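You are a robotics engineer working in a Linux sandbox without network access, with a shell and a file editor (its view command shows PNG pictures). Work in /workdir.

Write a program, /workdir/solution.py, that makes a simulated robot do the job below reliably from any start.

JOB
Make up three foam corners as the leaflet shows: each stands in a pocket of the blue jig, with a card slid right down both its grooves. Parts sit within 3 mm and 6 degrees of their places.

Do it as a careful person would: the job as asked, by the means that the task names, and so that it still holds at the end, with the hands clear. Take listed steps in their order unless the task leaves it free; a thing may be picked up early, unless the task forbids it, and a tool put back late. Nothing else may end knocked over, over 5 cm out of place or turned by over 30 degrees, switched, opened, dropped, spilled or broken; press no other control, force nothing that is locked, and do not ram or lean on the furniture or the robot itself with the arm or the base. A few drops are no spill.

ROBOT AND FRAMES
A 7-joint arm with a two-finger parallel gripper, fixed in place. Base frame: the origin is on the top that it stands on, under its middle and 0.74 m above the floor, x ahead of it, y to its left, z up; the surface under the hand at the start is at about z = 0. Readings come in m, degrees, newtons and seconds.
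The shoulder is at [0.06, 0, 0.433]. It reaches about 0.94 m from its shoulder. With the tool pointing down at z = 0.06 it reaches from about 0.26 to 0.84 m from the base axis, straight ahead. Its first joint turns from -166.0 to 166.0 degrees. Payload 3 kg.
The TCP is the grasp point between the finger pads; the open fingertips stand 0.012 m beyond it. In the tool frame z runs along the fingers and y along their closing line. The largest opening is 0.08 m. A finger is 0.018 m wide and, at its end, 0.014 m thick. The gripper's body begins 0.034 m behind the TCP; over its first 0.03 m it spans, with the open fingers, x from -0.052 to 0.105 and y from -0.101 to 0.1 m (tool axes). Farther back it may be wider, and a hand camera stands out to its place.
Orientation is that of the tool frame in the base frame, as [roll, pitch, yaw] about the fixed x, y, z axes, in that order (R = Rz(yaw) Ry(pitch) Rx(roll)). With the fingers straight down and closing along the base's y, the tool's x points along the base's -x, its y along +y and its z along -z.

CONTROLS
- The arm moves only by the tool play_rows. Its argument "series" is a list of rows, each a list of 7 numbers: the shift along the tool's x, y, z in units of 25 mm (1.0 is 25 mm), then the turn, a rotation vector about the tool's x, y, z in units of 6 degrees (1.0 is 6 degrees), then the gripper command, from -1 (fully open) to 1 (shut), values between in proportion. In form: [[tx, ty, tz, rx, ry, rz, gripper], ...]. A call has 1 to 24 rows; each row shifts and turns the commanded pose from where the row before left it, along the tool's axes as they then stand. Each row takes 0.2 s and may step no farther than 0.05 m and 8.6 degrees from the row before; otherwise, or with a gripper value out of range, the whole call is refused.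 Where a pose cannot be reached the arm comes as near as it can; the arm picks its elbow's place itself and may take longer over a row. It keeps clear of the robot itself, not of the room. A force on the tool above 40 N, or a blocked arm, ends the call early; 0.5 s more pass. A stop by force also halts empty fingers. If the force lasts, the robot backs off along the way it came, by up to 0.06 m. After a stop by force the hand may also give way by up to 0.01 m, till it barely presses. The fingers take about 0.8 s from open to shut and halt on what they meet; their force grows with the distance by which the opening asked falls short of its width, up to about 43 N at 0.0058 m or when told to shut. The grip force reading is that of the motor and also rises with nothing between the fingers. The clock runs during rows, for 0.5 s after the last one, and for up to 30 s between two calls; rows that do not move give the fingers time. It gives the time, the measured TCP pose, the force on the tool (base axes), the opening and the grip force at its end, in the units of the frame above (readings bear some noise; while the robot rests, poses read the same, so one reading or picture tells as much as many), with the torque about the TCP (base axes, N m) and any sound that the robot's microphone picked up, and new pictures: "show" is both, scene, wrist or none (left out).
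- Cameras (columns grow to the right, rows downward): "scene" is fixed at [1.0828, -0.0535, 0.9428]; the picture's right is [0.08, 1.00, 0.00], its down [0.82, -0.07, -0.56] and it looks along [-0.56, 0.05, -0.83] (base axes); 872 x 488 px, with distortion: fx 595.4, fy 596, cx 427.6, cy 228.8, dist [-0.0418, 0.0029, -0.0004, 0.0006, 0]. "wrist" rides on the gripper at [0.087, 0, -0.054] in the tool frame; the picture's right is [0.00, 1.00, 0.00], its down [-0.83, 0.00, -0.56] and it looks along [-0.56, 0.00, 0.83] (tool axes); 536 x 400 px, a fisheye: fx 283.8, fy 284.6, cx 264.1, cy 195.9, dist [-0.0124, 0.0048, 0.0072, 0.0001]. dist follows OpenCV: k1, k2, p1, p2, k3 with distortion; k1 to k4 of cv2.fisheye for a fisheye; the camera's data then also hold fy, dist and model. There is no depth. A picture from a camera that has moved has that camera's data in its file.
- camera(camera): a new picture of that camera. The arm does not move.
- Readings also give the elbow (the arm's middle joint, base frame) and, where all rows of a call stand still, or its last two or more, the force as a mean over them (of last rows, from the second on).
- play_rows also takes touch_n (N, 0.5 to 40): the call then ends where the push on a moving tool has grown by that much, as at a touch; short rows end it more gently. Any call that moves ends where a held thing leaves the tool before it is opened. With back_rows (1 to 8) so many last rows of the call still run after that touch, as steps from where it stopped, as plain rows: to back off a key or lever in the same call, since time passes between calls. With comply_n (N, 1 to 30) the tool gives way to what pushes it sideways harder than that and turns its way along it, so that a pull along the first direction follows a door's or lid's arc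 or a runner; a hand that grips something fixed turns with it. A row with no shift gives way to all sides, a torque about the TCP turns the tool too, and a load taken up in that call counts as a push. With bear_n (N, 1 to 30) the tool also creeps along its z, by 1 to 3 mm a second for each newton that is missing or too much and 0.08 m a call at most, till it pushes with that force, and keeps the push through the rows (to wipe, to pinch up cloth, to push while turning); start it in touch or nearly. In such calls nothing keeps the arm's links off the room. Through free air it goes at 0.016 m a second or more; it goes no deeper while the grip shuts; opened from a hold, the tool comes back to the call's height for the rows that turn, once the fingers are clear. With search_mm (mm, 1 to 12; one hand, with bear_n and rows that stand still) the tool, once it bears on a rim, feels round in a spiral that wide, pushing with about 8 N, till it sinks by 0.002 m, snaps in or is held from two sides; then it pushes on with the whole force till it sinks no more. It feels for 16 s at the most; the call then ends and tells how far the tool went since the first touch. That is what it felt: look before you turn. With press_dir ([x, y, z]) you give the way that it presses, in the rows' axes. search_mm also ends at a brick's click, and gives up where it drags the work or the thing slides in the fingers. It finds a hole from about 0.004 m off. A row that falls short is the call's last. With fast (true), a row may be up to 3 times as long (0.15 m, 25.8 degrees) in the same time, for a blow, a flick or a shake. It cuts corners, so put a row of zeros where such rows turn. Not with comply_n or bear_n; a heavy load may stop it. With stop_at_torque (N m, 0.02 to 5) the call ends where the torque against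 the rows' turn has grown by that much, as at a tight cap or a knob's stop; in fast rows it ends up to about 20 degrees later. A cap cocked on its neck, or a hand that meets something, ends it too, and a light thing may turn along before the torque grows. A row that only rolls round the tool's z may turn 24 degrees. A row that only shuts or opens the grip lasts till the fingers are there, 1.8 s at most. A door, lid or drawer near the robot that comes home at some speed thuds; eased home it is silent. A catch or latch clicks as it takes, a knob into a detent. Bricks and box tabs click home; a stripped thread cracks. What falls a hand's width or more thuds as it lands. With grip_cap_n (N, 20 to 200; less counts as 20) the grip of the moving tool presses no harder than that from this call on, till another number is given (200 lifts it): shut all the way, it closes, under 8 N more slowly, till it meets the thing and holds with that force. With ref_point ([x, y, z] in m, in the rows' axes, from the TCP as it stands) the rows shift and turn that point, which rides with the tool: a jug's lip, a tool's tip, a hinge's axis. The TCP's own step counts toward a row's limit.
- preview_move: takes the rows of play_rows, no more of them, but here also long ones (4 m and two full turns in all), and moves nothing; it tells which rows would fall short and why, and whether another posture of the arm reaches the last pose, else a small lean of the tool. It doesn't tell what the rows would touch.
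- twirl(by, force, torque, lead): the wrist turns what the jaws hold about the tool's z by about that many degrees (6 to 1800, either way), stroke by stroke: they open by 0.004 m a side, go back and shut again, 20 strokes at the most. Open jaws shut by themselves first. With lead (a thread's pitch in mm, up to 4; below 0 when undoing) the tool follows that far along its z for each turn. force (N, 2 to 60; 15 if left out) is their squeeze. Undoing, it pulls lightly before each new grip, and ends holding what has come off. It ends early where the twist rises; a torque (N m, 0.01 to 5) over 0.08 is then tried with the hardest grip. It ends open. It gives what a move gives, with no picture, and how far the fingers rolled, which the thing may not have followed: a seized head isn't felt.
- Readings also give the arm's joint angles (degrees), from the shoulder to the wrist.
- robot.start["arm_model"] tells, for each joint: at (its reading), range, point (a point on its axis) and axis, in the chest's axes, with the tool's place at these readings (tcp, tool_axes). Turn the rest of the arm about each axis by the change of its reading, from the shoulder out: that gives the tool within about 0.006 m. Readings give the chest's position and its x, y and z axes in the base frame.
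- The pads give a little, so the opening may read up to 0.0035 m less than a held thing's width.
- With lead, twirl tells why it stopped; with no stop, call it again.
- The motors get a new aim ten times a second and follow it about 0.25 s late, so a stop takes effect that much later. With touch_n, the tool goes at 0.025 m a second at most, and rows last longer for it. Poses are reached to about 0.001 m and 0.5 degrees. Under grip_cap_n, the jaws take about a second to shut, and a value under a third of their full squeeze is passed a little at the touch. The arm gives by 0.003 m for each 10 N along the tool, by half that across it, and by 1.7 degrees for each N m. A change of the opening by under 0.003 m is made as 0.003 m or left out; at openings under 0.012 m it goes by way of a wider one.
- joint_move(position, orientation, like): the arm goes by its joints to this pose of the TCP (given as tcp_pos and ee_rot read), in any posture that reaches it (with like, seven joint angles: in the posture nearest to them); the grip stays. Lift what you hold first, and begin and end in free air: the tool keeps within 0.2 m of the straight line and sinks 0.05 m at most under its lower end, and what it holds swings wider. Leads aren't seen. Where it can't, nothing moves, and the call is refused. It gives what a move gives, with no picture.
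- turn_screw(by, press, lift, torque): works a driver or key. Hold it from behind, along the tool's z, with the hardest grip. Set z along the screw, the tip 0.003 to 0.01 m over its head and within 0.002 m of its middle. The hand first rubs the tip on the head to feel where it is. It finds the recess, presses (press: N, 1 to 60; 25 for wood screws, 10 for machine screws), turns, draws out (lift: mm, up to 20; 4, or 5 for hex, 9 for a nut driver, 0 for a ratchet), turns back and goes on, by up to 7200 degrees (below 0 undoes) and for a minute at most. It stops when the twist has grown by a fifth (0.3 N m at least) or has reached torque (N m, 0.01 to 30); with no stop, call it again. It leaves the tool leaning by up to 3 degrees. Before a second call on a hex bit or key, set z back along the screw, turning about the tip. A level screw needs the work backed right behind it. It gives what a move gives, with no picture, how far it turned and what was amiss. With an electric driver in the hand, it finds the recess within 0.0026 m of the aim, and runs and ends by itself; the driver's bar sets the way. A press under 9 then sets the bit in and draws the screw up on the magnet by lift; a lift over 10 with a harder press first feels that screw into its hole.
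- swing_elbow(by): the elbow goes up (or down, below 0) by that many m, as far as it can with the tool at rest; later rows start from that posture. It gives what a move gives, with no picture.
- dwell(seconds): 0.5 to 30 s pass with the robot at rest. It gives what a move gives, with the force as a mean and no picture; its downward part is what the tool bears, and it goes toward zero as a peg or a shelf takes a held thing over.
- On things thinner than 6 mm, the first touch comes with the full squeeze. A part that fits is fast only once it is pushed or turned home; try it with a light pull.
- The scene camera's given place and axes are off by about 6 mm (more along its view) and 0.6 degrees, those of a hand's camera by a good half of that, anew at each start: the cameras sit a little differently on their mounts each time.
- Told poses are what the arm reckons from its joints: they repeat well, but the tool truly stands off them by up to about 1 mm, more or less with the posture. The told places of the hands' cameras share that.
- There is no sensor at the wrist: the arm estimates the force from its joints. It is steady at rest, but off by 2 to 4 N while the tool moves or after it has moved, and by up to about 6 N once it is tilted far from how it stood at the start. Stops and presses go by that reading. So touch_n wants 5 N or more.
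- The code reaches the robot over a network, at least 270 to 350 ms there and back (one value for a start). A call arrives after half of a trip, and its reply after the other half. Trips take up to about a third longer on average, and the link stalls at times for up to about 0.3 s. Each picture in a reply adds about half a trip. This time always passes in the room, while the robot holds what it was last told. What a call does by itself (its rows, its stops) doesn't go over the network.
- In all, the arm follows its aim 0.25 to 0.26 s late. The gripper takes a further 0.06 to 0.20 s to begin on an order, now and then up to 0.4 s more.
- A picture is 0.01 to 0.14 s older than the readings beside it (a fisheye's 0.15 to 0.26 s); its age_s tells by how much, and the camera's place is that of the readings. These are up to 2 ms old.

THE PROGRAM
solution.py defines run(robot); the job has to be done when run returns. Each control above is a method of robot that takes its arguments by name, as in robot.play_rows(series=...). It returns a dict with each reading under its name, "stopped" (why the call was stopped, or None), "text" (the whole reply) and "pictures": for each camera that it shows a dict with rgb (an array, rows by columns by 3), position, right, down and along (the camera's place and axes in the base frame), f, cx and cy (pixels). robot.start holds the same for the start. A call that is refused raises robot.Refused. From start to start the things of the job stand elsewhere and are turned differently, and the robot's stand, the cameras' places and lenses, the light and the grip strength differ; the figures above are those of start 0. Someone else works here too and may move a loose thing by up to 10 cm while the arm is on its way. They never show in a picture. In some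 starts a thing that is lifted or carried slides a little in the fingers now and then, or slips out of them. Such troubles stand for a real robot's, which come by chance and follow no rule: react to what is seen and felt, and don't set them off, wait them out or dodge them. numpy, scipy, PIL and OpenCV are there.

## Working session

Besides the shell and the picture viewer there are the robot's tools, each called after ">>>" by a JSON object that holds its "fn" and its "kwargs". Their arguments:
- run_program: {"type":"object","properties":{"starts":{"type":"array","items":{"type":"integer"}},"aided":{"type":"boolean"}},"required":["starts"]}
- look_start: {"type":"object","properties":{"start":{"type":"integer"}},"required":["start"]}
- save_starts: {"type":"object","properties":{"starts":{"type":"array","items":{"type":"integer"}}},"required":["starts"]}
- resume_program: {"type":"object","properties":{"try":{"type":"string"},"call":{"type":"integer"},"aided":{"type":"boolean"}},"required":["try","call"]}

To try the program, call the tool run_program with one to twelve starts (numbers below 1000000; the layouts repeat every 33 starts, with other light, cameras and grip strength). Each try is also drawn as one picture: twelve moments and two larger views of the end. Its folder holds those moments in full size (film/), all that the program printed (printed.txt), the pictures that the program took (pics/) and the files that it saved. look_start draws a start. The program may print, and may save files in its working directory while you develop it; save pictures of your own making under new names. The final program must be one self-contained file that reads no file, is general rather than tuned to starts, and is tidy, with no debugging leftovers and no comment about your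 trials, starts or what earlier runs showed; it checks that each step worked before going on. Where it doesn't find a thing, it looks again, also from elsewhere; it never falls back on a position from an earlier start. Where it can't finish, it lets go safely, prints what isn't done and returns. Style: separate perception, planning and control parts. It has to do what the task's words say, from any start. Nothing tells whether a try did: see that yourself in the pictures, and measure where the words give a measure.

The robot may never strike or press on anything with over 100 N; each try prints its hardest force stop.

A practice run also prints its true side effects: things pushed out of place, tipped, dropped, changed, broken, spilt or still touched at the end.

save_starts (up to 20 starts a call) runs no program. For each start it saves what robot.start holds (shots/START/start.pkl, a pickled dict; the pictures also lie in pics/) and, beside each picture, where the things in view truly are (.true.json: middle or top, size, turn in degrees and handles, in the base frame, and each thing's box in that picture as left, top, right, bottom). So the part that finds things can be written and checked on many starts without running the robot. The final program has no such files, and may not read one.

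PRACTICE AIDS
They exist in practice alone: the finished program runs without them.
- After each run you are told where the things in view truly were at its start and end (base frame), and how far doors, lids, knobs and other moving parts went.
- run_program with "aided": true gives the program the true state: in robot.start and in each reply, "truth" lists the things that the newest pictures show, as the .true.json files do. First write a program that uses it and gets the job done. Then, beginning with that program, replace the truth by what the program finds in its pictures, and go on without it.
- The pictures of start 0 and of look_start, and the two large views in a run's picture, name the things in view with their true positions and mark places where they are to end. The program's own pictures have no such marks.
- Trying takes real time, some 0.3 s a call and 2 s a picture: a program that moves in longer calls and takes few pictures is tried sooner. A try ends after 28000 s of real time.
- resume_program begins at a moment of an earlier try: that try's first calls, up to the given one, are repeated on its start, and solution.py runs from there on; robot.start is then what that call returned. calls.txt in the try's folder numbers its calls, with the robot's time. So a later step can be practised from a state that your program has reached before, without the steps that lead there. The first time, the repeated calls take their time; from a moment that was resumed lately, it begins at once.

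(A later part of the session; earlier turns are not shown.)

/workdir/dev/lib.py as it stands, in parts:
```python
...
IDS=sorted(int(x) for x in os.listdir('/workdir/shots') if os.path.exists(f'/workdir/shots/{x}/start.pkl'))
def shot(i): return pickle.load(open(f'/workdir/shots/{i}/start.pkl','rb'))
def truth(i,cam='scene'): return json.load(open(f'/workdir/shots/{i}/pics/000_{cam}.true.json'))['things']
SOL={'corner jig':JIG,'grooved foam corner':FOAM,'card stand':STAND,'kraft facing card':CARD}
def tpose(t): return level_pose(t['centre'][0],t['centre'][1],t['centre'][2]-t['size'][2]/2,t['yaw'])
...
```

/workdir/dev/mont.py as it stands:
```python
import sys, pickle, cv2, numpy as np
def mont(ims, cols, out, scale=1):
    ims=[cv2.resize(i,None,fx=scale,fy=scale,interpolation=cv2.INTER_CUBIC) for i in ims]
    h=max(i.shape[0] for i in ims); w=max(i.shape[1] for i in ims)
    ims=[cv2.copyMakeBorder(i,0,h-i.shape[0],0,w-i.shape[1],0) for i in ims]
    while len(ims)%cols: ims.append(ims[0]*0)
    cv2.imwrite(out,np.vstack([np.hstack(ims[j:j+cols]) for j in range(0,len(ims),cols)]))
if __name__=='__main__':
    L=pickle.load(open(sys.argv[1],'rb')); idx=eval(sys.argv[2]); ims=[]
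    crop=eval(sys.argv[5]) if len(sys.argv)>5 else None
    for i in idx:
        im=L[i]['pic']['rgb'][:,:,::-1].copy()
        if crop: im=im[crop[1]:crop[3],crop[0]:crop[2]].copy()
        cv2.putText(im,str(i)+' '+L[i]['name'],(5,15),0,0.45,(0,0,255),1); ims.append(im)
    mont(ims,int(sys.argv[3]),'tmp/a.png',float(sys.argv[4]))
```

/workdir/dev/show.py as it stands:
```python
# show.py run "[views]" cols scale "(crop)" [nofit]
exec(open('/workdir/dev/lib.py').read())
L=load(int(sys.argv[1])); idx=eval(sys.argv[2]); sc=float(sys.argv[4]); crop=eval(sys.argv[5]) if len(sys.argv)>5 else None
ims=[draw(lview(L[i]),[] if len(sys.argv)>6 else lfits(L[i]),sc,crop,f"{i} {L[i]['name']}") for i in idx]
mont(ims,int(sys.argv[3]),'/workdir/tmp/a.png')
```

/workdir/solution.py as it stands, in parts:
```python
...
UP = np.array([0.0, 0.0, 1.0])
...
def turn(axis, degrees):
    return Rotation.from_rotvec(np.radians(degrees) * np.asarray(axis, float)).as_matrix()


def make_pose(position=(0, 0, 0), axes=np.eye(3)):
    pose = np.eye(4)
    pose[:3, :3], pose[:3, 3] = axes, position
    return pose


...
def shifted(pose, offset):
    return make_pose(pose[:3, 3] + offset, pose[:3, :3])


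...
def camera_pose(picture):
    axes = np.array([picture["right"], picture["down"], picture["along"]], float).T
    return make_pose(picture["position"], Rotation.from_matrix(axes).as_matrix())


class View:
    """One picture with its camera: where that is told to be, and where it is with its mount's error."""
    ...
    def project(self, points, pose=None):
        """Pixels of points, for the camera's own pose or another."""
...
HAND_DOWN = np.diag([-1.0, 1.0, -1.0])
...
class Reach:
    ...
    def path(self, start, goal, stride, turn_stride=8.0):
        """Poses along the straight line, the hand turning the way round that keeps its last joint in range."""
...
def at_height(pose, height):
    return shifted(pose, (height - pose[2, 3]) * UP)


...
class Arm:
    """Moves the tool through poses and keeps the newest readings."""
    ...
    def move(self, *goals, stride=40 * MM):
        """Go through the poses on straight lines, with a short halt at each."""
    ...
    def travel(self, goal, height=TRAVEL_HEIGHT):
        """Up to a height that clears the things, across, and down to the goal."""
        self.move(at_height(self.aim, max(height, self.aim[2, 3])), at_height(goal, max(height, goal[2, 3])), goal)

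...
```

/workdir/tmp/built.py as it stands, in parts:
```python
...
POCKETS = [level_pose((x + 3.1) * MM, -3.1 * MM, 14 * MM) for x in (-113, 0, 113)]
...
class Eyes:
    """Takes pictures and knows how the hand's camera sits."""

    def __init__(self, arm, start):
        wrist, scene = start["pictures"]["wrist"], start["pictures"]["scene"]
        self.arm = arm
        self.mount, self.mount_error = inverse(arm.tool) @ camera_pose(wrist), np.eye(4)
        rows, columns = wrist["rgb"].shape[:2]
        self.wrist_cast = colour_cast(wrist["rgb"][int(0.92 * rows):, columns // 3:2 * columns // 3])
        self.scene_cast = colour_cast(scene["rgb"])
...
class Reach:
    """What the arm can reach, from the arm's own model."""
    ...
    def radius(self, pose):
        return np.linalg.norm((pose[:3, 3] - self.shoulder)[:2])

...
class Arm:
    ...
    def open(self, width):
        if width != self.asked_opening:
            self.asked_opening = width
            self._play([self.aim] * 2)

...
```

```bash
cd /workdir && python3 - <<'E'
exec(open('/workdir/dev/lib.py').read())
seen=set()
for i in IDS:
    d=shot(i); R=Reach(d); T=truth(i)
    cs=[t for t in T if t['name']=='kraft facing card']
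    jig=[tpose(t) for t in T if t['name']=='corner jig'][0]
    print(i,np.round(R.shoulder,3),'cards',[(round(t['centre'][0],2),round(t['centre'][1],2),int(R.radius(tpose(t))*1e3)) for t in sorted(cs,key=lambda t:R.radius(tpose(t)))[:3]],cs[0]['yaw'],'pockets',[int(R.radius(jig@p)*1e3) for p in POCKETS])
ims=[]
for i in (8,13,18,0):
    im=shot(i)['pictures']['scene']['rgb'][:,:,::-1].copy(); cv2.putText(im,str(i),(5,20),0,.7,(0,0,255),2); ims.append(im)
mont(ims,2,'/workdir/tmp/a.png',1)
E
```

```text
0 [0.06 0.   0.43] cards [(0.22, 0.1, 192), (0.28, 0.05, 227), (0.26, 0.14, 246)] 135.0 pockets [314, 421, 531]
1 [ 0.06 -0.    0.43] cards [(0.03, 0.23, 231), (0.12, 0.23, 241), (0.03, 0.28, 286)] 180.0 pockets [467, 439, 440]
2 [ 0.06 -0.    0.43] cards [(0.08, 0.23, 231), (0.17, 0.23, 257), (0.08, 0.28, 286)] 180.0 pockets [421, 481, 558]
4 [0.06 0.   0.43] cards [(0.03, 0.23, 231), (0.12, 0.23, 240), (0.03, 0.28, 286)] 180.0 pockets [552, 454, 365]
5 [0.06 0.   0.43] cards [(0.13, 0.28, 289), (0.22, 0.28, 324), (0.13, 0.34, 342)] 180.0 pockets [597, 541, 503]
6 [0.06 0.   0.43] cards [(0.07, 0.24, 245), (0.15, 0.24, 255), (0.08, 0.3, 300)] 173.0 pockets [557, 459, 370]
7 [ 0.06 -0.    0.43] cards [(0.13, 0.28, 289), (0.22, 0.28, 322), (0.13, 0.34, 342)] 179.0 pockets [617, 526, 446]
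8 [0.06 0.   0.43] cards [(0.3, 0.09, 258), (0.34, 0.14, 308), (0.37, 0.04, 310)] 140.0 pockets [563, 487, 428]
9 [ 0.06 -0.    0.43] cards [(0.08, 0.28, 281), (0.17, 0.28, 303), (0.08, 0.34, 335)] 180.0 pockets [401, 471, 555]
10 [0.06 0.   0.43] cards [(0.04, 0.28, 275), (0.13, 0.29, 295), (0.04, 0.33, 330)] -174.0 pockets [552, 503, 476]
11 [0.06 0.   0.43] cards [(0.11, 0.31, 315), (0.19, 0.29, 315), (0.21, 0.34, 367)] 161.0 pockets [441, 536, 636]
12 [ 0.06 -0.    0.43] cards [(0.13, 0.28, 289), (0.22, 0.28, 324), (0.13, 0.34, 342)] 180.0 pockets [461, 505, 569]
13 [0.06 0.   0.43] cards [(0.19, 0.07, 143), (0.25, 0.01, 188), (0.23, 0.11, 197)] 135.0 pockets [521, 418, 323]
14 [ 0.06 -0.    0.43] cards [(0.08, 0.28, 281), (0.17, 0.28, 303), (0.08, 0.34, 335)] 180.0 pockets [539, 516, 517]
15 [ 0.06 -0.    0.43] cards [(0.13, 0.28, 289), (0.22, 0.28, 324), (0.13, 0.34, 342)] 180.0 pockets [537, 502, 491]
16 [0.06 0.   0.43] cards [(0.13, 0.28, 289), (0.22, 0.28, 324), (0.13, 0.34, 342)] 180.0 pockets [517, 564, 627]
17 [0.06 0.   0.43] cards [(0.13, 0.28, 289), (0.22, 0.28, 324), (0.13, 0.34, 342)] 180.0 pockets [617, 526, 446]
18 [0.06 0.   0.43] cards [(0.19, 0.07, 143), (0.25, 0.01, 188), (0.23, 0.11, 197)] 135.0 pockets [442, 448, 481]
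19 [0.06 0.   0.43] cards [(0.13, 0.28, 289), (0.22, 0.28, 324), (0.13, 0.34, 342)] 180.0 pockets [460, 571, 682]
20 [0.06 0.   0.43] cards [(0.13, 0.23, 241), (0.22, 0.23, 281), (0.13, 0.28, 294)] 180.0 pockets [536, 495, 478]
21 [0.06 0.   0.43] cards [(0.08, 0.28, 280), (0.17, 0.28, 303), (0.08, 0.34, 335)] 180.0 pockets [611, 514, 424]
22 [0.06 0.   0.43] cards [(0.13, 0.28, 289), (0.22, 0.28, 324), (0.13, 0.34, 342)] 180.0 pockets [438, 529, 628]
23 [0.06 0.   0.43] cards [(0.12, 0.3, 310), (0.2, 0.29, 321), (0.14, 0.36, 364)] 166.0 pockets [604, 573, 564]
24 [0.06 0.   0.43] cards [(0.08, 0.28, 280), (0.17, 0.28, 303), (0.08, 0.34, 335)] 180.0 pockets [368, 460, 560]
25 [0.06 0.   0.43] cards [(0.13, 0.23, 241), (0.22, 0.23, 281), (0.13, 0.28, 294)] 180.0 pockets [410, 496, 590]
26 [0.06 0.   0.43] cards [(0.08, 0.28, 284), (0.17, 0.29, 306), (0.08, 0.34, 339)] 180.0 pockets [576, 489, 415]
27 [ 0.06 -0.    0.43] cards [(0.08, 0.23, 231), (0.17, 0.23, 257), (0.08, 0.28, 286)] 180.0 pockets [578, 470, 364]
28 [0.06 0.   0.43] cards [(0.13, 0.28, 289), (0.22, 0.28, 324), (0.13, 0.34, 342)] 180.0 pockets [617, 526, 446]
29 [0.06 0.   0.43] cards [(0.09, 0.28, 282), (0.17, 0.28, 303), (0.09, 0.34, 337)] 179.0 pockets [580, 473, 370]
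30 [ 0.06 -0.    0.43] cards [(0.04, 0.27, 265), (0.12, 0.28, 291), (0.03, 0.32, 320)] -168.0 pockets [536, 454, 389]
31 [0.06 0.   0.43] cards [(0.08, 0.23, 231), (0.17, 0.23, 257), (0.08, 0.28, 285)] 180.0 pockets [534, 445, 369]
32 [ 0.06 -0.    0.43] cards [(0.03, 0.28, 281), (0.12, 0.28, 289), (0.03, 0.34, 336)] 180.0 pockets [342, 445, 552]
36 [ 0.06 -0.    0.43] cards [(0.14, 0.28, 290), (0.23, 0.29, 332), (0.14, 0.33, 343)] -176.0 pockets [570, 532, 517]
```

View /workdir/tmp/a.png

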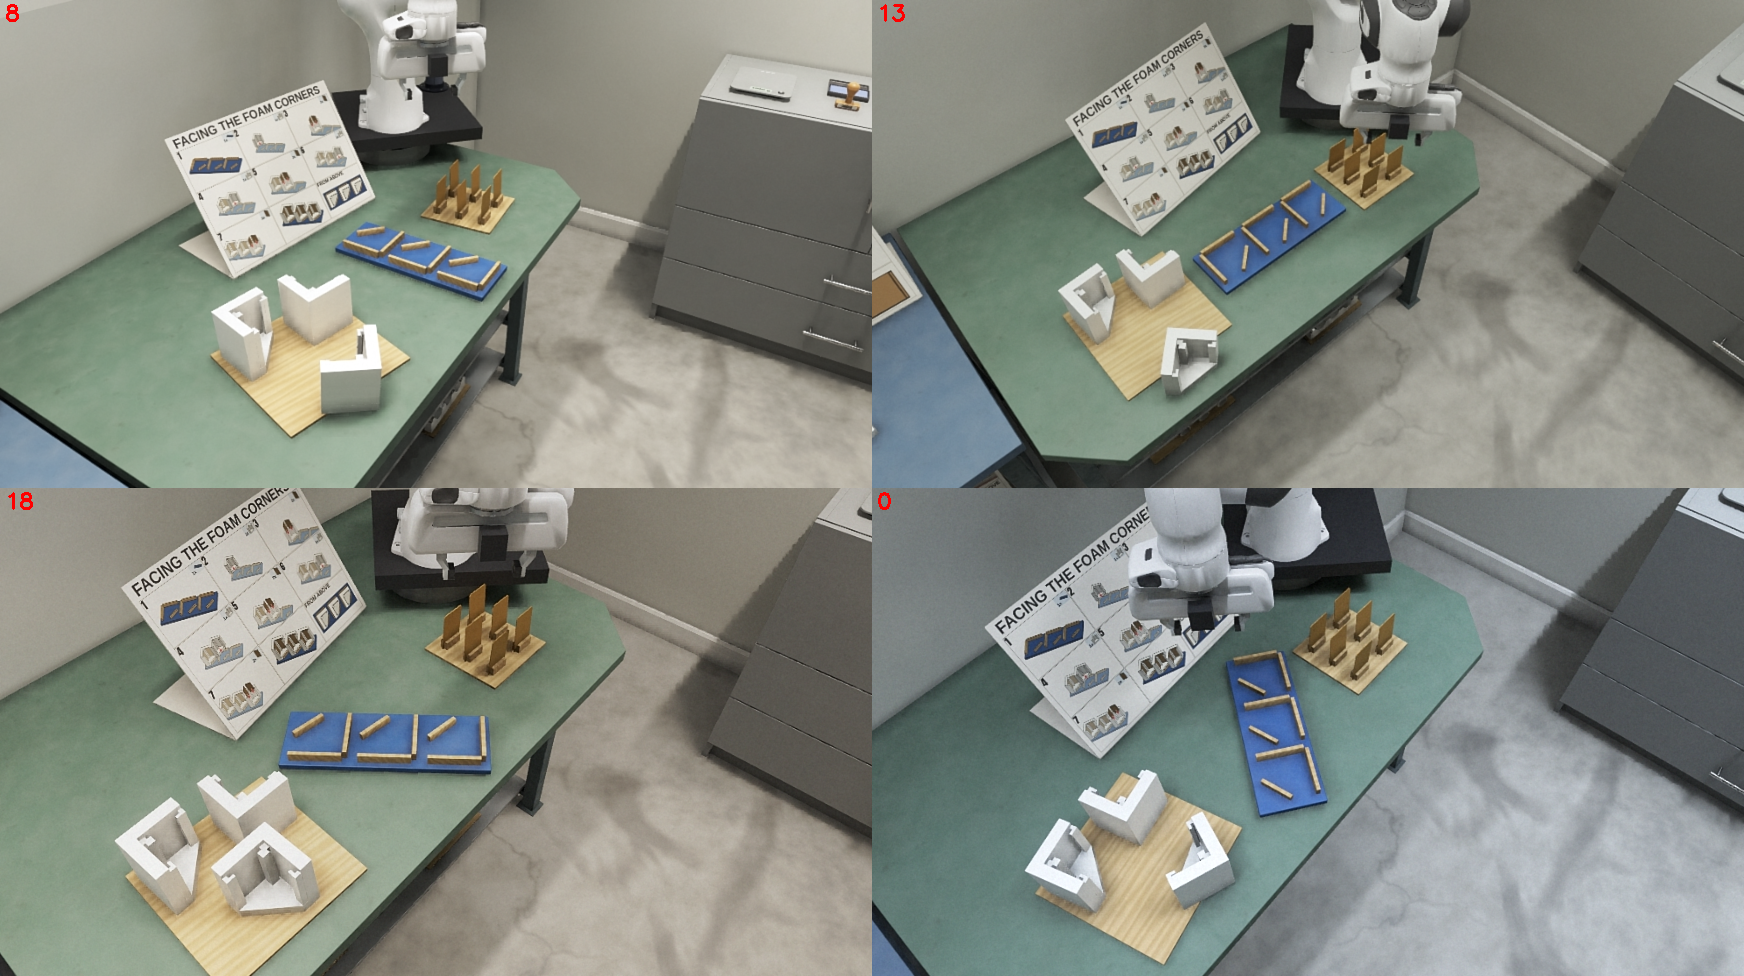

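```bash
cd /workdir && cat > dev/exp4.py <<'E'
import re
def run(robot):
    reach=Reach(robot.start); arm=Arm(robot,reach)
    def pv(poses):
        rows=[[*(s[:3]/0.025).tolist(),*(s[3:]/6).tolist(),0] for s in map(step_between,[arm.aim]+poses,poses)]
        return robot.preview_move(series=rows)['text']
    def G(x,y,z,h,pitch=0,skew=0):
        ax=turn(UP,h)
        return make_pose((x,y,z), turn(ax[:,0],skew)@turn(ax[:,1],pitch)@ax@HAND_DOWN)
    arm.open(0.02)
    arm.move(at_height(arm.aim,0.35))
    for h in (0,180):
        arm.travel(G(0.05,0.36,0.19,h)); arm.move(G(0.05,0.33,0.125,h))
        for x,y in ((0.033,0.23),(0.083,0.23),(0.167,0.234),(0.04,0.25),(0.04,0.27)):
            out=[]
            for skew in (0,2,4,7,10):
                zs=np.arange(0.114,0.073,-0.002); sk=-skew if h==0 else skew
                t=pv([G(x,y,0.125,h,0,sk)]+[G(x,y,z,h,0,sk) for z in zs])
                m=re.search(r'short: row (\d+)',t)
                out.append('s%d:%s'%(skew,'ok' if not m else 'fail at %.0f'%(zs[max(0,int(m.group(1))-2)]*1e3)))
            print(h,x,y,out)
        arm.move(G(0.05,0.36,0.19,h))
    for h in (-45,135):
        arm.travel(G(0.40,0.15,0.19,h))
        for x,y in ((0.186,0.068),(0.247,0.011),(0.225,0.107),(0.222,0.104),(0.218,0.10),(0.283,0.047)):
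            for skew in (0,10,20):
                out=[]
                for pitch in (-75,-60,-45,-30,-15,0,15,30,45,60,75):
                    sk=-skew if h==-45 else skew
                    g=G(x,y,0.084,h,pitch,sk); far=shifted(g,[0.1,0.1,0.04])
                    t=pv(reach.path(arm.aim,far,0.1,30)+reach.path(far,shifted(g,[0,0,0.03]),0.025)+[g])
                    out.append('%d:%s'%(pitch,'OK' if 'every row' in t else 'alt' if 'another posture' in t else '-' if 'no clear' in t else '?'))
                print(h,x,y,'skew',skew,' '.join(out))
E
cat src/[a-e]*.py dev/exp4.py > solution.py
```

```text
(no output)
```

>>> {"fn": "run_program", "kwargs": {"starts": [5], "aided": true}}

```text
start 5: the program ran to its end; ended at 183 s after 459 calls; force stops 0; side effects: none; picture: runs/011_start5/film.png
truly, at the start (base frame, m): corner jig middle [0.464, 0.358, 0.015], turned 157.0 degrees; grooved foam corner middle [0.858, 0.275, 0.056], turned -176.0 degrees; kraft facing card middle [0.217, 0.394, 0.047], turned 180.0 degrees; kraft facing card middle [0.217, 0.335, 0.047], turned 180.0 degrees; grooved foam corner middle [0.732, 0.277, 0.056], turned -88.0 degrees; kraft facing card middle [0.217, 0.284, 0.047], turned 180.0 degrees; kraft facing card middle [0.133, 0.39, 0.047], turned 180.0 degrees; grooved foam corner middle [0.778, 0.49, 0.054], turned 44.0 degrees; kraft facing card middle [0.133, 0.335, 0.047], turned 180.0 degrees; kraft facing card middle [0.133, 0.28, 0.047], turned 180.0 degrees; corner leaflet middle [0.489, 0.034, 0.133], turned -173.0 degrees
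truly, at the end (base frame, m): corner jig middle [0.464, 0.358, 0.015], turned 157.0 degrees; grooved foam corner middle [0.858, 0.275, 0.056], turned -176.0 degrees; kraft facing card middle [0.217, 0.394, 0.047], turned 180.0 degrees; kraft facing card middle [0.217, 0.335, 0.047], turned 180.0 degrees; grooved foam corner middle [0.732, 0.277, 0.056], turned -88.0 degrees; kraft facing card middle [0.217, 0.284, 0.047], turned 180.0 degrees; kraft facing card middle [0.133, 0.39, 0.047], turned 180.0 degrees; grooved foam corner middle [0.778, 0.49, 0.054], turned 44.0 degrees; kraft facing card middle [0.133, 0.335, 0.047], turned 180.0 degrees; kraft facing card middle [0.133, 0.28, 0.047], turned 180.0 degrees; corner leaflet middle [0.489, 0.034, 0.133], turned -173.0 degrees; card stand middle [0.175, 0.337, 0.012], turned 180.0 degrees
:OK 15:OK 30:OK 45:OK 60:OK 75:OK
-45 0.225 0.107 skew 20 -75:- -60:- -45:- -30:- -15:OK 0:OK 15:OK 30:OK 45:OK 60:OK 75:OK
-45 0.222 0.104 skew 0 -75:- -60:- -45:- -30:- -15:- 0:- 15:- 30:OK 45:OK 60:OK 75:OK
-45 0.222 0.104 skew 10 -75:- -60:- -45:- -30:- -15:- 0:- 15:OK 30:OK 45:OK 60:OK 75:OK
-45 0.222 0.104 skew 20 -75:- -60:- -45:- -30:- -15:OK 0:OK 15:OK 30:OK 45:OK 60:OK 75:OK
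-45 0.218 0.1 skew 0 -75:- -60:- -45:- -30:- -15:- 0:- 15:- 30:- 45:OK 60:OK 75:OK
-45 0.218 0.1 skew 10 -75:- -60:- -45:- -30:- -15:- 0:- 15:- 30:OK 45:OK 60:OK 75:OK
-45 0.218 0.1 skew 20 -75:- -60:- -45:- -30:- -15:- 0:OK 15:OK 30:OK 45:OK 60:OK 75:OK
-45 0.283 0.047 skew 0 -75:- -60:- -45:- -30:OK -15:OK 0:OK 15:OK 30:OK 45:OK 60:OK 75:OK
-45 0.283 0.047 skew 10 -75:- -60:- -45:- -30:OK -15:OK 0:OK 15:OK 30:OK 45:OK 60:OK 75:OK
-45 0.283 0.047 skew 20 -75:- -60:- -45:OK -30:OK -15:OK 0:OK 15:OK 30:OK 45:OK 60:OK 75:OK
135 0.186 0.068 skew 0 -75:- -60:- -45:- -30:- -15:- 0:- 15:- 30:- 45:- 60:- 75:-
135 0.186 0.068 skew 10 -75:- -60:- -45:- -30:- -15:- 0:- 15:- 30:- 45:- 60:- 75:-
135 0.186 0.068 skew 20 -75:- -60:- -45:- -30:- -15:- 0:- 15:- 30:- 45:- 60:- 75:-
135 0.247 0.011 skew 0 -75:OK -60:OK -45:OK -30:OK -15:OK 0:OK 15:- 30:- 45:- 60:- 75:-
135 0.247 0.011 skew 10 -75:OK -60:OK -45:OK -30:OK -15:OK 0:OK 15:OK 30:- 45:- 60:- 75:-
135 0.247 0.011 skew 20 -75:OK -60:OK -45:OK -30:OK -15:OK 0:OK 15:OK 30:- 45:- 60:- 75:-
135 0.225 0.107 skew 0 -75:OK -60:OK -45:OK -30:OK -15:alt 0:- 15:- 30:- 45:- 60:- 75:-
135 0.225 0.107 skew 10 -75:OK -60:OK -45:OK -30:OK -15:OK 0:OK 15:- 30:- 45:- 60:- 75:-
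135 0.225 0.107 skew 20 -75:OK -60:OK -45:OK -30:OK -15:OK 0:OK 15:OK 30:OK 45:OK 60:- 75:-
135 0.222 0.104 skew 0 -75:OK -60:OK -45:OK -30:OK -15:- 0:- 15:- 30:- 45:- 60:- 75:-
135 0.222 0.104 skew 10 -75:OK -60:OK -45:OK -30:OK -15:OK 0:- 15:- 30:- 45:- 60:- 75:-
135 0.222 0.104 skew 20 -75:OK -60:OK -45:OK -30:OK -15:OK 0:OK 15:OK 30:OK 45:alt 60:- 75:-
135 0.218 0.1 skew 0 -75:OK -60:OK -45:OK -30:alt -15:- 0:- 15:- 30:- 45:- 60:- 75:-
135 0.218 0.1 skew 10 -75:OK -60:OK -45:OK -30:OK -15:- 0:- 15:- 30:- 45:- 60:- 75:-
135 0.218 0.1 skew 20 -75:OK -60:OK -45:OK -30:OK -15:OK 0:OK 15:- 30:- 45:- 60:- 75:-
135 0.283 0.047 skew 0 -75:OK -60:OK -45:OK -30:OK -15:OK 0:OK 15:OK 30:OK 45:- 60:- 75:-
135 0.283 0.047 skew 10 -75:OK -60:OK -45:OK -30:OK -15:OK 0:OK 15:OK 30:OK 45:OK 60:- 75:-
135 0.283 0.047 skew 20 -75:OK -60:OK -45:OK -30:OK -15:OK 0:OK 15:OK 30:OK 45:OK 60:OK 75:-
```

```bash
cd /workdir && cut -c1-330 $(ls -d runs/* | tail -1)/printed.txt | head -34
```

```text
0 0.033 0.23 ['s0:fail at 114', 's2:fail at 114', 's4:fail at 114', 's7:fail at 114', 's10:fail at 110']
0 0.083 0.23 ['s0:fail at 114', 's2:fail at 114', 's4:fail at 114', 's7:fail at 114', 's10:fail at 110']
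0 0.167 0.234 ['s0:ok', 's2:ok', 's4:ok', 's7:ok', 's10:ok']
0 0.04 0.25 ['s0:fail at 102', 's2:fail at 100', 's4:fail at 98', 's7:fail at 92', 's10:fail at 88']
0 0.04 0.27 ['s0:fail at 102', 's2:fail at 100', 's4:fail at 96', 's7:fail at 90', 's10:fail at 86']
180 0.033 0.23 ['s0:fail at 114', 's2:fail at 112', 's4:fail at 112', 's7:fail at 110', 's10:fail at 110']
180 0.083 0.23 ['s0:fail at 112', 's2:fail at 112', 's4:fail at 112', 's7:fail at 110', 's10:fail at 110']
180 0.167 0.234 ['s0:ok', 's2:ok', 's4:ok', 's7:ok', 's10:ok']
180 0.04 0.25 ['s0:fail at 102', 's2:fail at 100', 's4:fail at 98', 's7:fail at 92', 's10:fail at 88']
180 0.04 0.27 ['s0:fail at 102', 's2:fail at 100', 's4:fail at 96', 's7:fail at 92', 's10:fail at 86']
-45 0.186 0.068 skew 0 -75:- -60:- -45:- -30:- -15:- 0:- 15:- 30:- 45:- 60:- 75:-
-45 0.186 0.068 skew 10 -75:- -60:- -45:- -30:- -15:- 0:- 15:- 30:- 45:- 60:- 75:-
-45 0.186 0.068 skew 20 -75:- -60:- -45:- -30:- -15:- 0:- 15:- 30:- 45:- 60:- 75:-
-45 0.247 0.011 skew 0 -75:- -60:- -45:- -30:- -15:- 0:OK 15:OK 30:OK 45:OK 60:OK 75:OK
-45 0.247 0.011 skew 10 -75:- -60:- -45:- -30:- -15:OK 0:OK 15:OK 30:OK 45:OK 60:OK 75:OK
-45 0.247 0.011 skew 20 -75:- -60:- -45:- -30:- -15:OK 0:OK 15:OK 30:OK 45:OK 60:OK 75:OK
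-45 0.225 0.107 skew 0 -75:- -60:- -45:- -30:- -15:- 0:- 15:- 30:OK 45:OK 60:OK 75:OK
-45 0.225 0.107 skew 10 -75:- -60:- -45:- -30:- -15:alt 0:OK 15:OK 30:OK 45:OK 60:OK 75:OK
-45 0.225 0.107 skew 20 -75:- -60:- -45:- -30:- -15:OK 0:OK 15:OK 30:OK 45:OK 60:OK 75:OK
-45 0.222 0.104 skew 0 -75:- -60:- -45:- -30:- -15:- 0:- 15:- 30:OK 45:OK 60:OK 75:OK
-45 0.222 0.104 skew 10 -75:- -60:- -45:- -30:- -15:- 0:- 15:OK 30:OK 45:OK 60:OK 75:OK
-45 0.222 0.104 skew 20 -75:- -60:- -45:- -30:- -15:OK 0:OK 15:OK 30:OK 45:OK 60:OK 75:OK
-45 0.218 0.1 skew 0 -75:- -60:- -45:- -30:- -15:- 0:- 15:- 30:- 45:OK 60:OK 75:OK
-45 0.218 0.1 skew 10 -75:- -60:- -45:- -30:- -15:- 0:- 15:- 30:OK 45:OK 60:OK 75:OK
-45 0.218 0.1 skew 20 -75:- -60:- -45:- -30:- -15:- 0:OK 15:OK 30:OK 45:OK 60:OK 75:OK
-45 0.283 0.047 skew 0 -75:- -60:- -45:- -30:OK -15:OK 0:OK 15:OK 30:OK 45:OK 60:OK 75:OK
-45 0.283 0.047 skew 10 -75:- -60:- -45:- -30:OK -15:OK 0:OK 15:OK 30:OK 45:OK 60:OK 75:OK
-45 0.283 0.047 skew 20 -75:- -60:- -45:OK -30:OK -15:OK 0:OK 15:OK 30:OK 45:OK 60:OK 75:OK
135 0.186 0.068 skew 0 -75:- -60:- -45:- -30:- -15:- 0:- 15:- 30:- 45:- 60:- 75:-
135 0.186 0.068 skew 10 -75:- -60:- -45:- -30:- -15:- 0:- 15:- 30:- 45:- 60:- 75:-
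135 0.186 0.068 skew 20 -75:- -60:- -45:- -30:- -15:- 0:- 15:- 30:- 45:- 60:- 75:-
135 0.247 0.011 skew 0 -75:OK -60:OK -45:OK -30:OK -15:OK 0:OK 15:- 30:- 45:- 60:- 75:-
135 0.247 0.011 skew 10 -75:OK -60:OK -45:OK -30:OK -15:OK 0:OK 15:OK 30:- 45:- 60:- 75:-
135 0.247 0.011 skew 20 -75:OK -60:OK -45:OK -30:OK -15:OK 0:OK 15:OK 30:- 45:- 60:- 75:-
```

```bash
cd /workdir && cat > dev/exp4.py <<'E'
import re
def run(robot):
    reach=Reach(robot.start); arm=Arm(robot,reach)
    def pv(poses):
        rows=[[*(s[:3]/0.025).tolist(),*(s[3:]/6).tolist(),0] for s in map(step_between,[arm.aim]+poses,poses)]
        return robot.preview_move(series=rows)['text']
    def G(x,y,z,h): return make_pose((x,y,z), turn(UP,h)@HAND_DOWN)
    arm.open(0.022)
    arm.move(at_height(arm.aim,0.35))
    for h in (0,180):
        arm.travel(G(0.05,0.36,0.19,h))
        for x in (0.033,0.083,0.133,0.16):
            out=[]
            for z in (0.080,0.086,0.125,0.16,0.18,0.2,0.22):
                ys=np.arange(0.29,0.225,-0.003)
                t=pv([G(x,0.31,z,h)]+[G(x,y,z,h) for y in ys])
                m=re.search(r'short: row (\d+)',t)
                out.append('z%d:%s'%(z*1e3,'ok' if not m else '%.0f'%(ys[max(0,int(m.group(1))-2)]*1e3)))
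            print(h,x,out)
    for h in (-45,135):
        arm.travel(G(0.38,0.2,0.19,h))
        for t0 in (-0.083,0.0):
            out=[]
            for z in (0.080,0.086,0.125,0.16,0.18,0.2,0.22):
                ns=np.arange(0.36,0.225,-0.006); P=lambda n:G((n-t0)*.7071,(n+t0)*.7071,z,h)
                t=pv([P(0.38)]+[P(n) for n in ns])
                m=re.search(r'short: row (\d+)',t)
                out.append('z%d:%s'%(z*1e3,'ok' if not m else 'r%.0f'%(reach.radius(P(ns[max(0,int(m.group(1))-2)]))*1e3)))
            print(h,t0,out)
    print(pv([arm.aim]))
E
cat src/[a-e]*.py dev/exp4.py > solution.py; python3 - <<'E'
exec(open('/workdir/dev/lib.py').read())
ims=[]
for i in (13,18,4,30):
    pic=shot(i)['pictures']['scene']; v=View(pic,np.zeros(3),camera_pose(pic)); im=pic['rgb'][:,:,::-1].copy()
    for k,n in enumerate((0.45,0.5,0.55,0.6)):
        t=np.arange(-0.8,0.9,0.01)
        P=np.c_[(n-t)*.7071,(n+t)*.7071,0*t] if i in (13,18) else np.c_[t+0.3,n+0*t,0*t]
        for u in v.project(P): cv2.circle(im,tuple(int(a) for a in u),1,[(0,0,255),(0,255,255),(255,0,0),(255,0,255)][k],-1)
    ims.append(im)
mont(ims,2,'/workdir/tmp/a.png',0.8)
E
```

```text
(no output)
```

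>>> {"fn": "run_program", "kwargs": {"starts": [5], "aided": true}}

```text
start 5: the program ran to its end; ended at 58 s after 94 calls; force stops 0; side effects: none; picture: runs/012_start5/film.png
truly, at the start (base frame, m): corner jig middle [0.464, 0.358, 0.015], turned 157.0 degrees; grooved foam corner middle [0.858, 0.275, 0.056], turned -176.0 degrees; kraft facing card middle [0.217, 0.394, 0.047], turned 180.0 degrees; kraft facing card middle [0.217, 0.335, 0.047], turned 180.0 degrees; grooved foam corner middle [0.732, 0.277, 0.056], turned -88.0 degrees; kraft facing card middle [0.217, 0.284, 0.047], turned 180.0 degrees; kraft facing card middle [0.133, 0.39, 0.047], turned 180.0 degrees; grooved foam corner middle [0.778, 0.49, 0.054], turned 44.0 degrees; kraft facing card middle [0.133, 0.335, 0.047], turned 180.0 degrees; kraft facing card middle [0.133, 0.28, 0.047], turned 180.0 degrees; corner leaflet middle [0.489, 0.034, 0.133], turned -173.0 degrees
truly, at the end (base frame, m): corner jig middle [0.464, 0.358, 0.015], turned 157.0 degrees; grooved foam corner middle [0.858, 0.275, 0.056], turned -176.0 degrees; kraft facing card middle [0.217, 0.394, 0.047], turned 180.0 degrees; kraft facing card middle [0.217, 0.335, 0.047], turned 180.0 degrees; grooved foam corner middle [0.732, 0.277, 0.056], turned -88.0 degrees; kraft facing card middle [0.217, 0.284, 0.047], turned 180.0 degrees; kraft facing card middle [0.133, 0.39, 0.047], turned 180.0 degrees; grooved foam corner middle [0.778, 0.49, 0.054], turned 44.0 degrees; kraft facing card middle [0.133, 0.335, 0.047], turned 180.0 degrees; kraft facing card middle [0.133, 0.28, 0.047], turned 180.0 degrees; corner leaflet middle [0.489, 0.034, 0.133], turned -173.0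 degrees; card stand middle [0.175, 0.337, 0.012], turned 180.0 degrees
0 0.033 ['z80:290', 'z86:290', 'z125:ok', 'z160:239', 'z180:263', 'z200:272', 'z220:278']
0 0.083 ['z80:290', 'z86:290', 'z125:ok', 'z160:236', 'z180:254', 'z200:260', 'z220:269']
0 0.133 ['z80:248', 'z86:245', 'z125:ok', 'z160:ok', 'z180:242', 'z200:254', 'z220:257']
0 0.16 ['z80:ok', 'z86:ok', 'z125:ok', 'z160:ok', 'z180:230', 'z200:242', 'z220:248']
180 0.033 ['z80:290', 'z86:290', 'z125:ok', 'z160:239', 'z180:260', 'z200:275', 'z220:275']
180 0.083 ['z80:290', 'z86:290', 'z125:ok', 'z160:236', 'z180:251', 'z200:260', 'z220:269']
180 0.133 ['z80:248', 'z86:245', 'z125:ok', 'z160:ok', 'z180:242', 'z200:254', 'z220:257']
180 0.16 ['z80:ok', 'z86:ok', 'z125:ok', 'z160:ok', 'z180:230', 'z200:242', 'z220:248']
-45 -0.083 ['z80:r196', 'z86:r196', 'z125:r202', 'z160:r231', 'z180:r249', 'z200:r261', 'z220:r278']
-45 0.0 ['z80:r214', 'z86:r208', 'z125:r202', 'z160:r231', 'z180:r249', 'z200:r261', 'z220:r267']
135 -0.083 ['z80:r196', 'z86:r202', 'z125:r202', 'z160:r231', 'z180:r255', 'z200:r267', 'z220:r278']
135 0.0 ['z80:r214', 'z86:r208', 'z125:r202', 'z160:r231', 'z180:r249', 'z200:r261', 'z220:r267']
every row is in reach
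```

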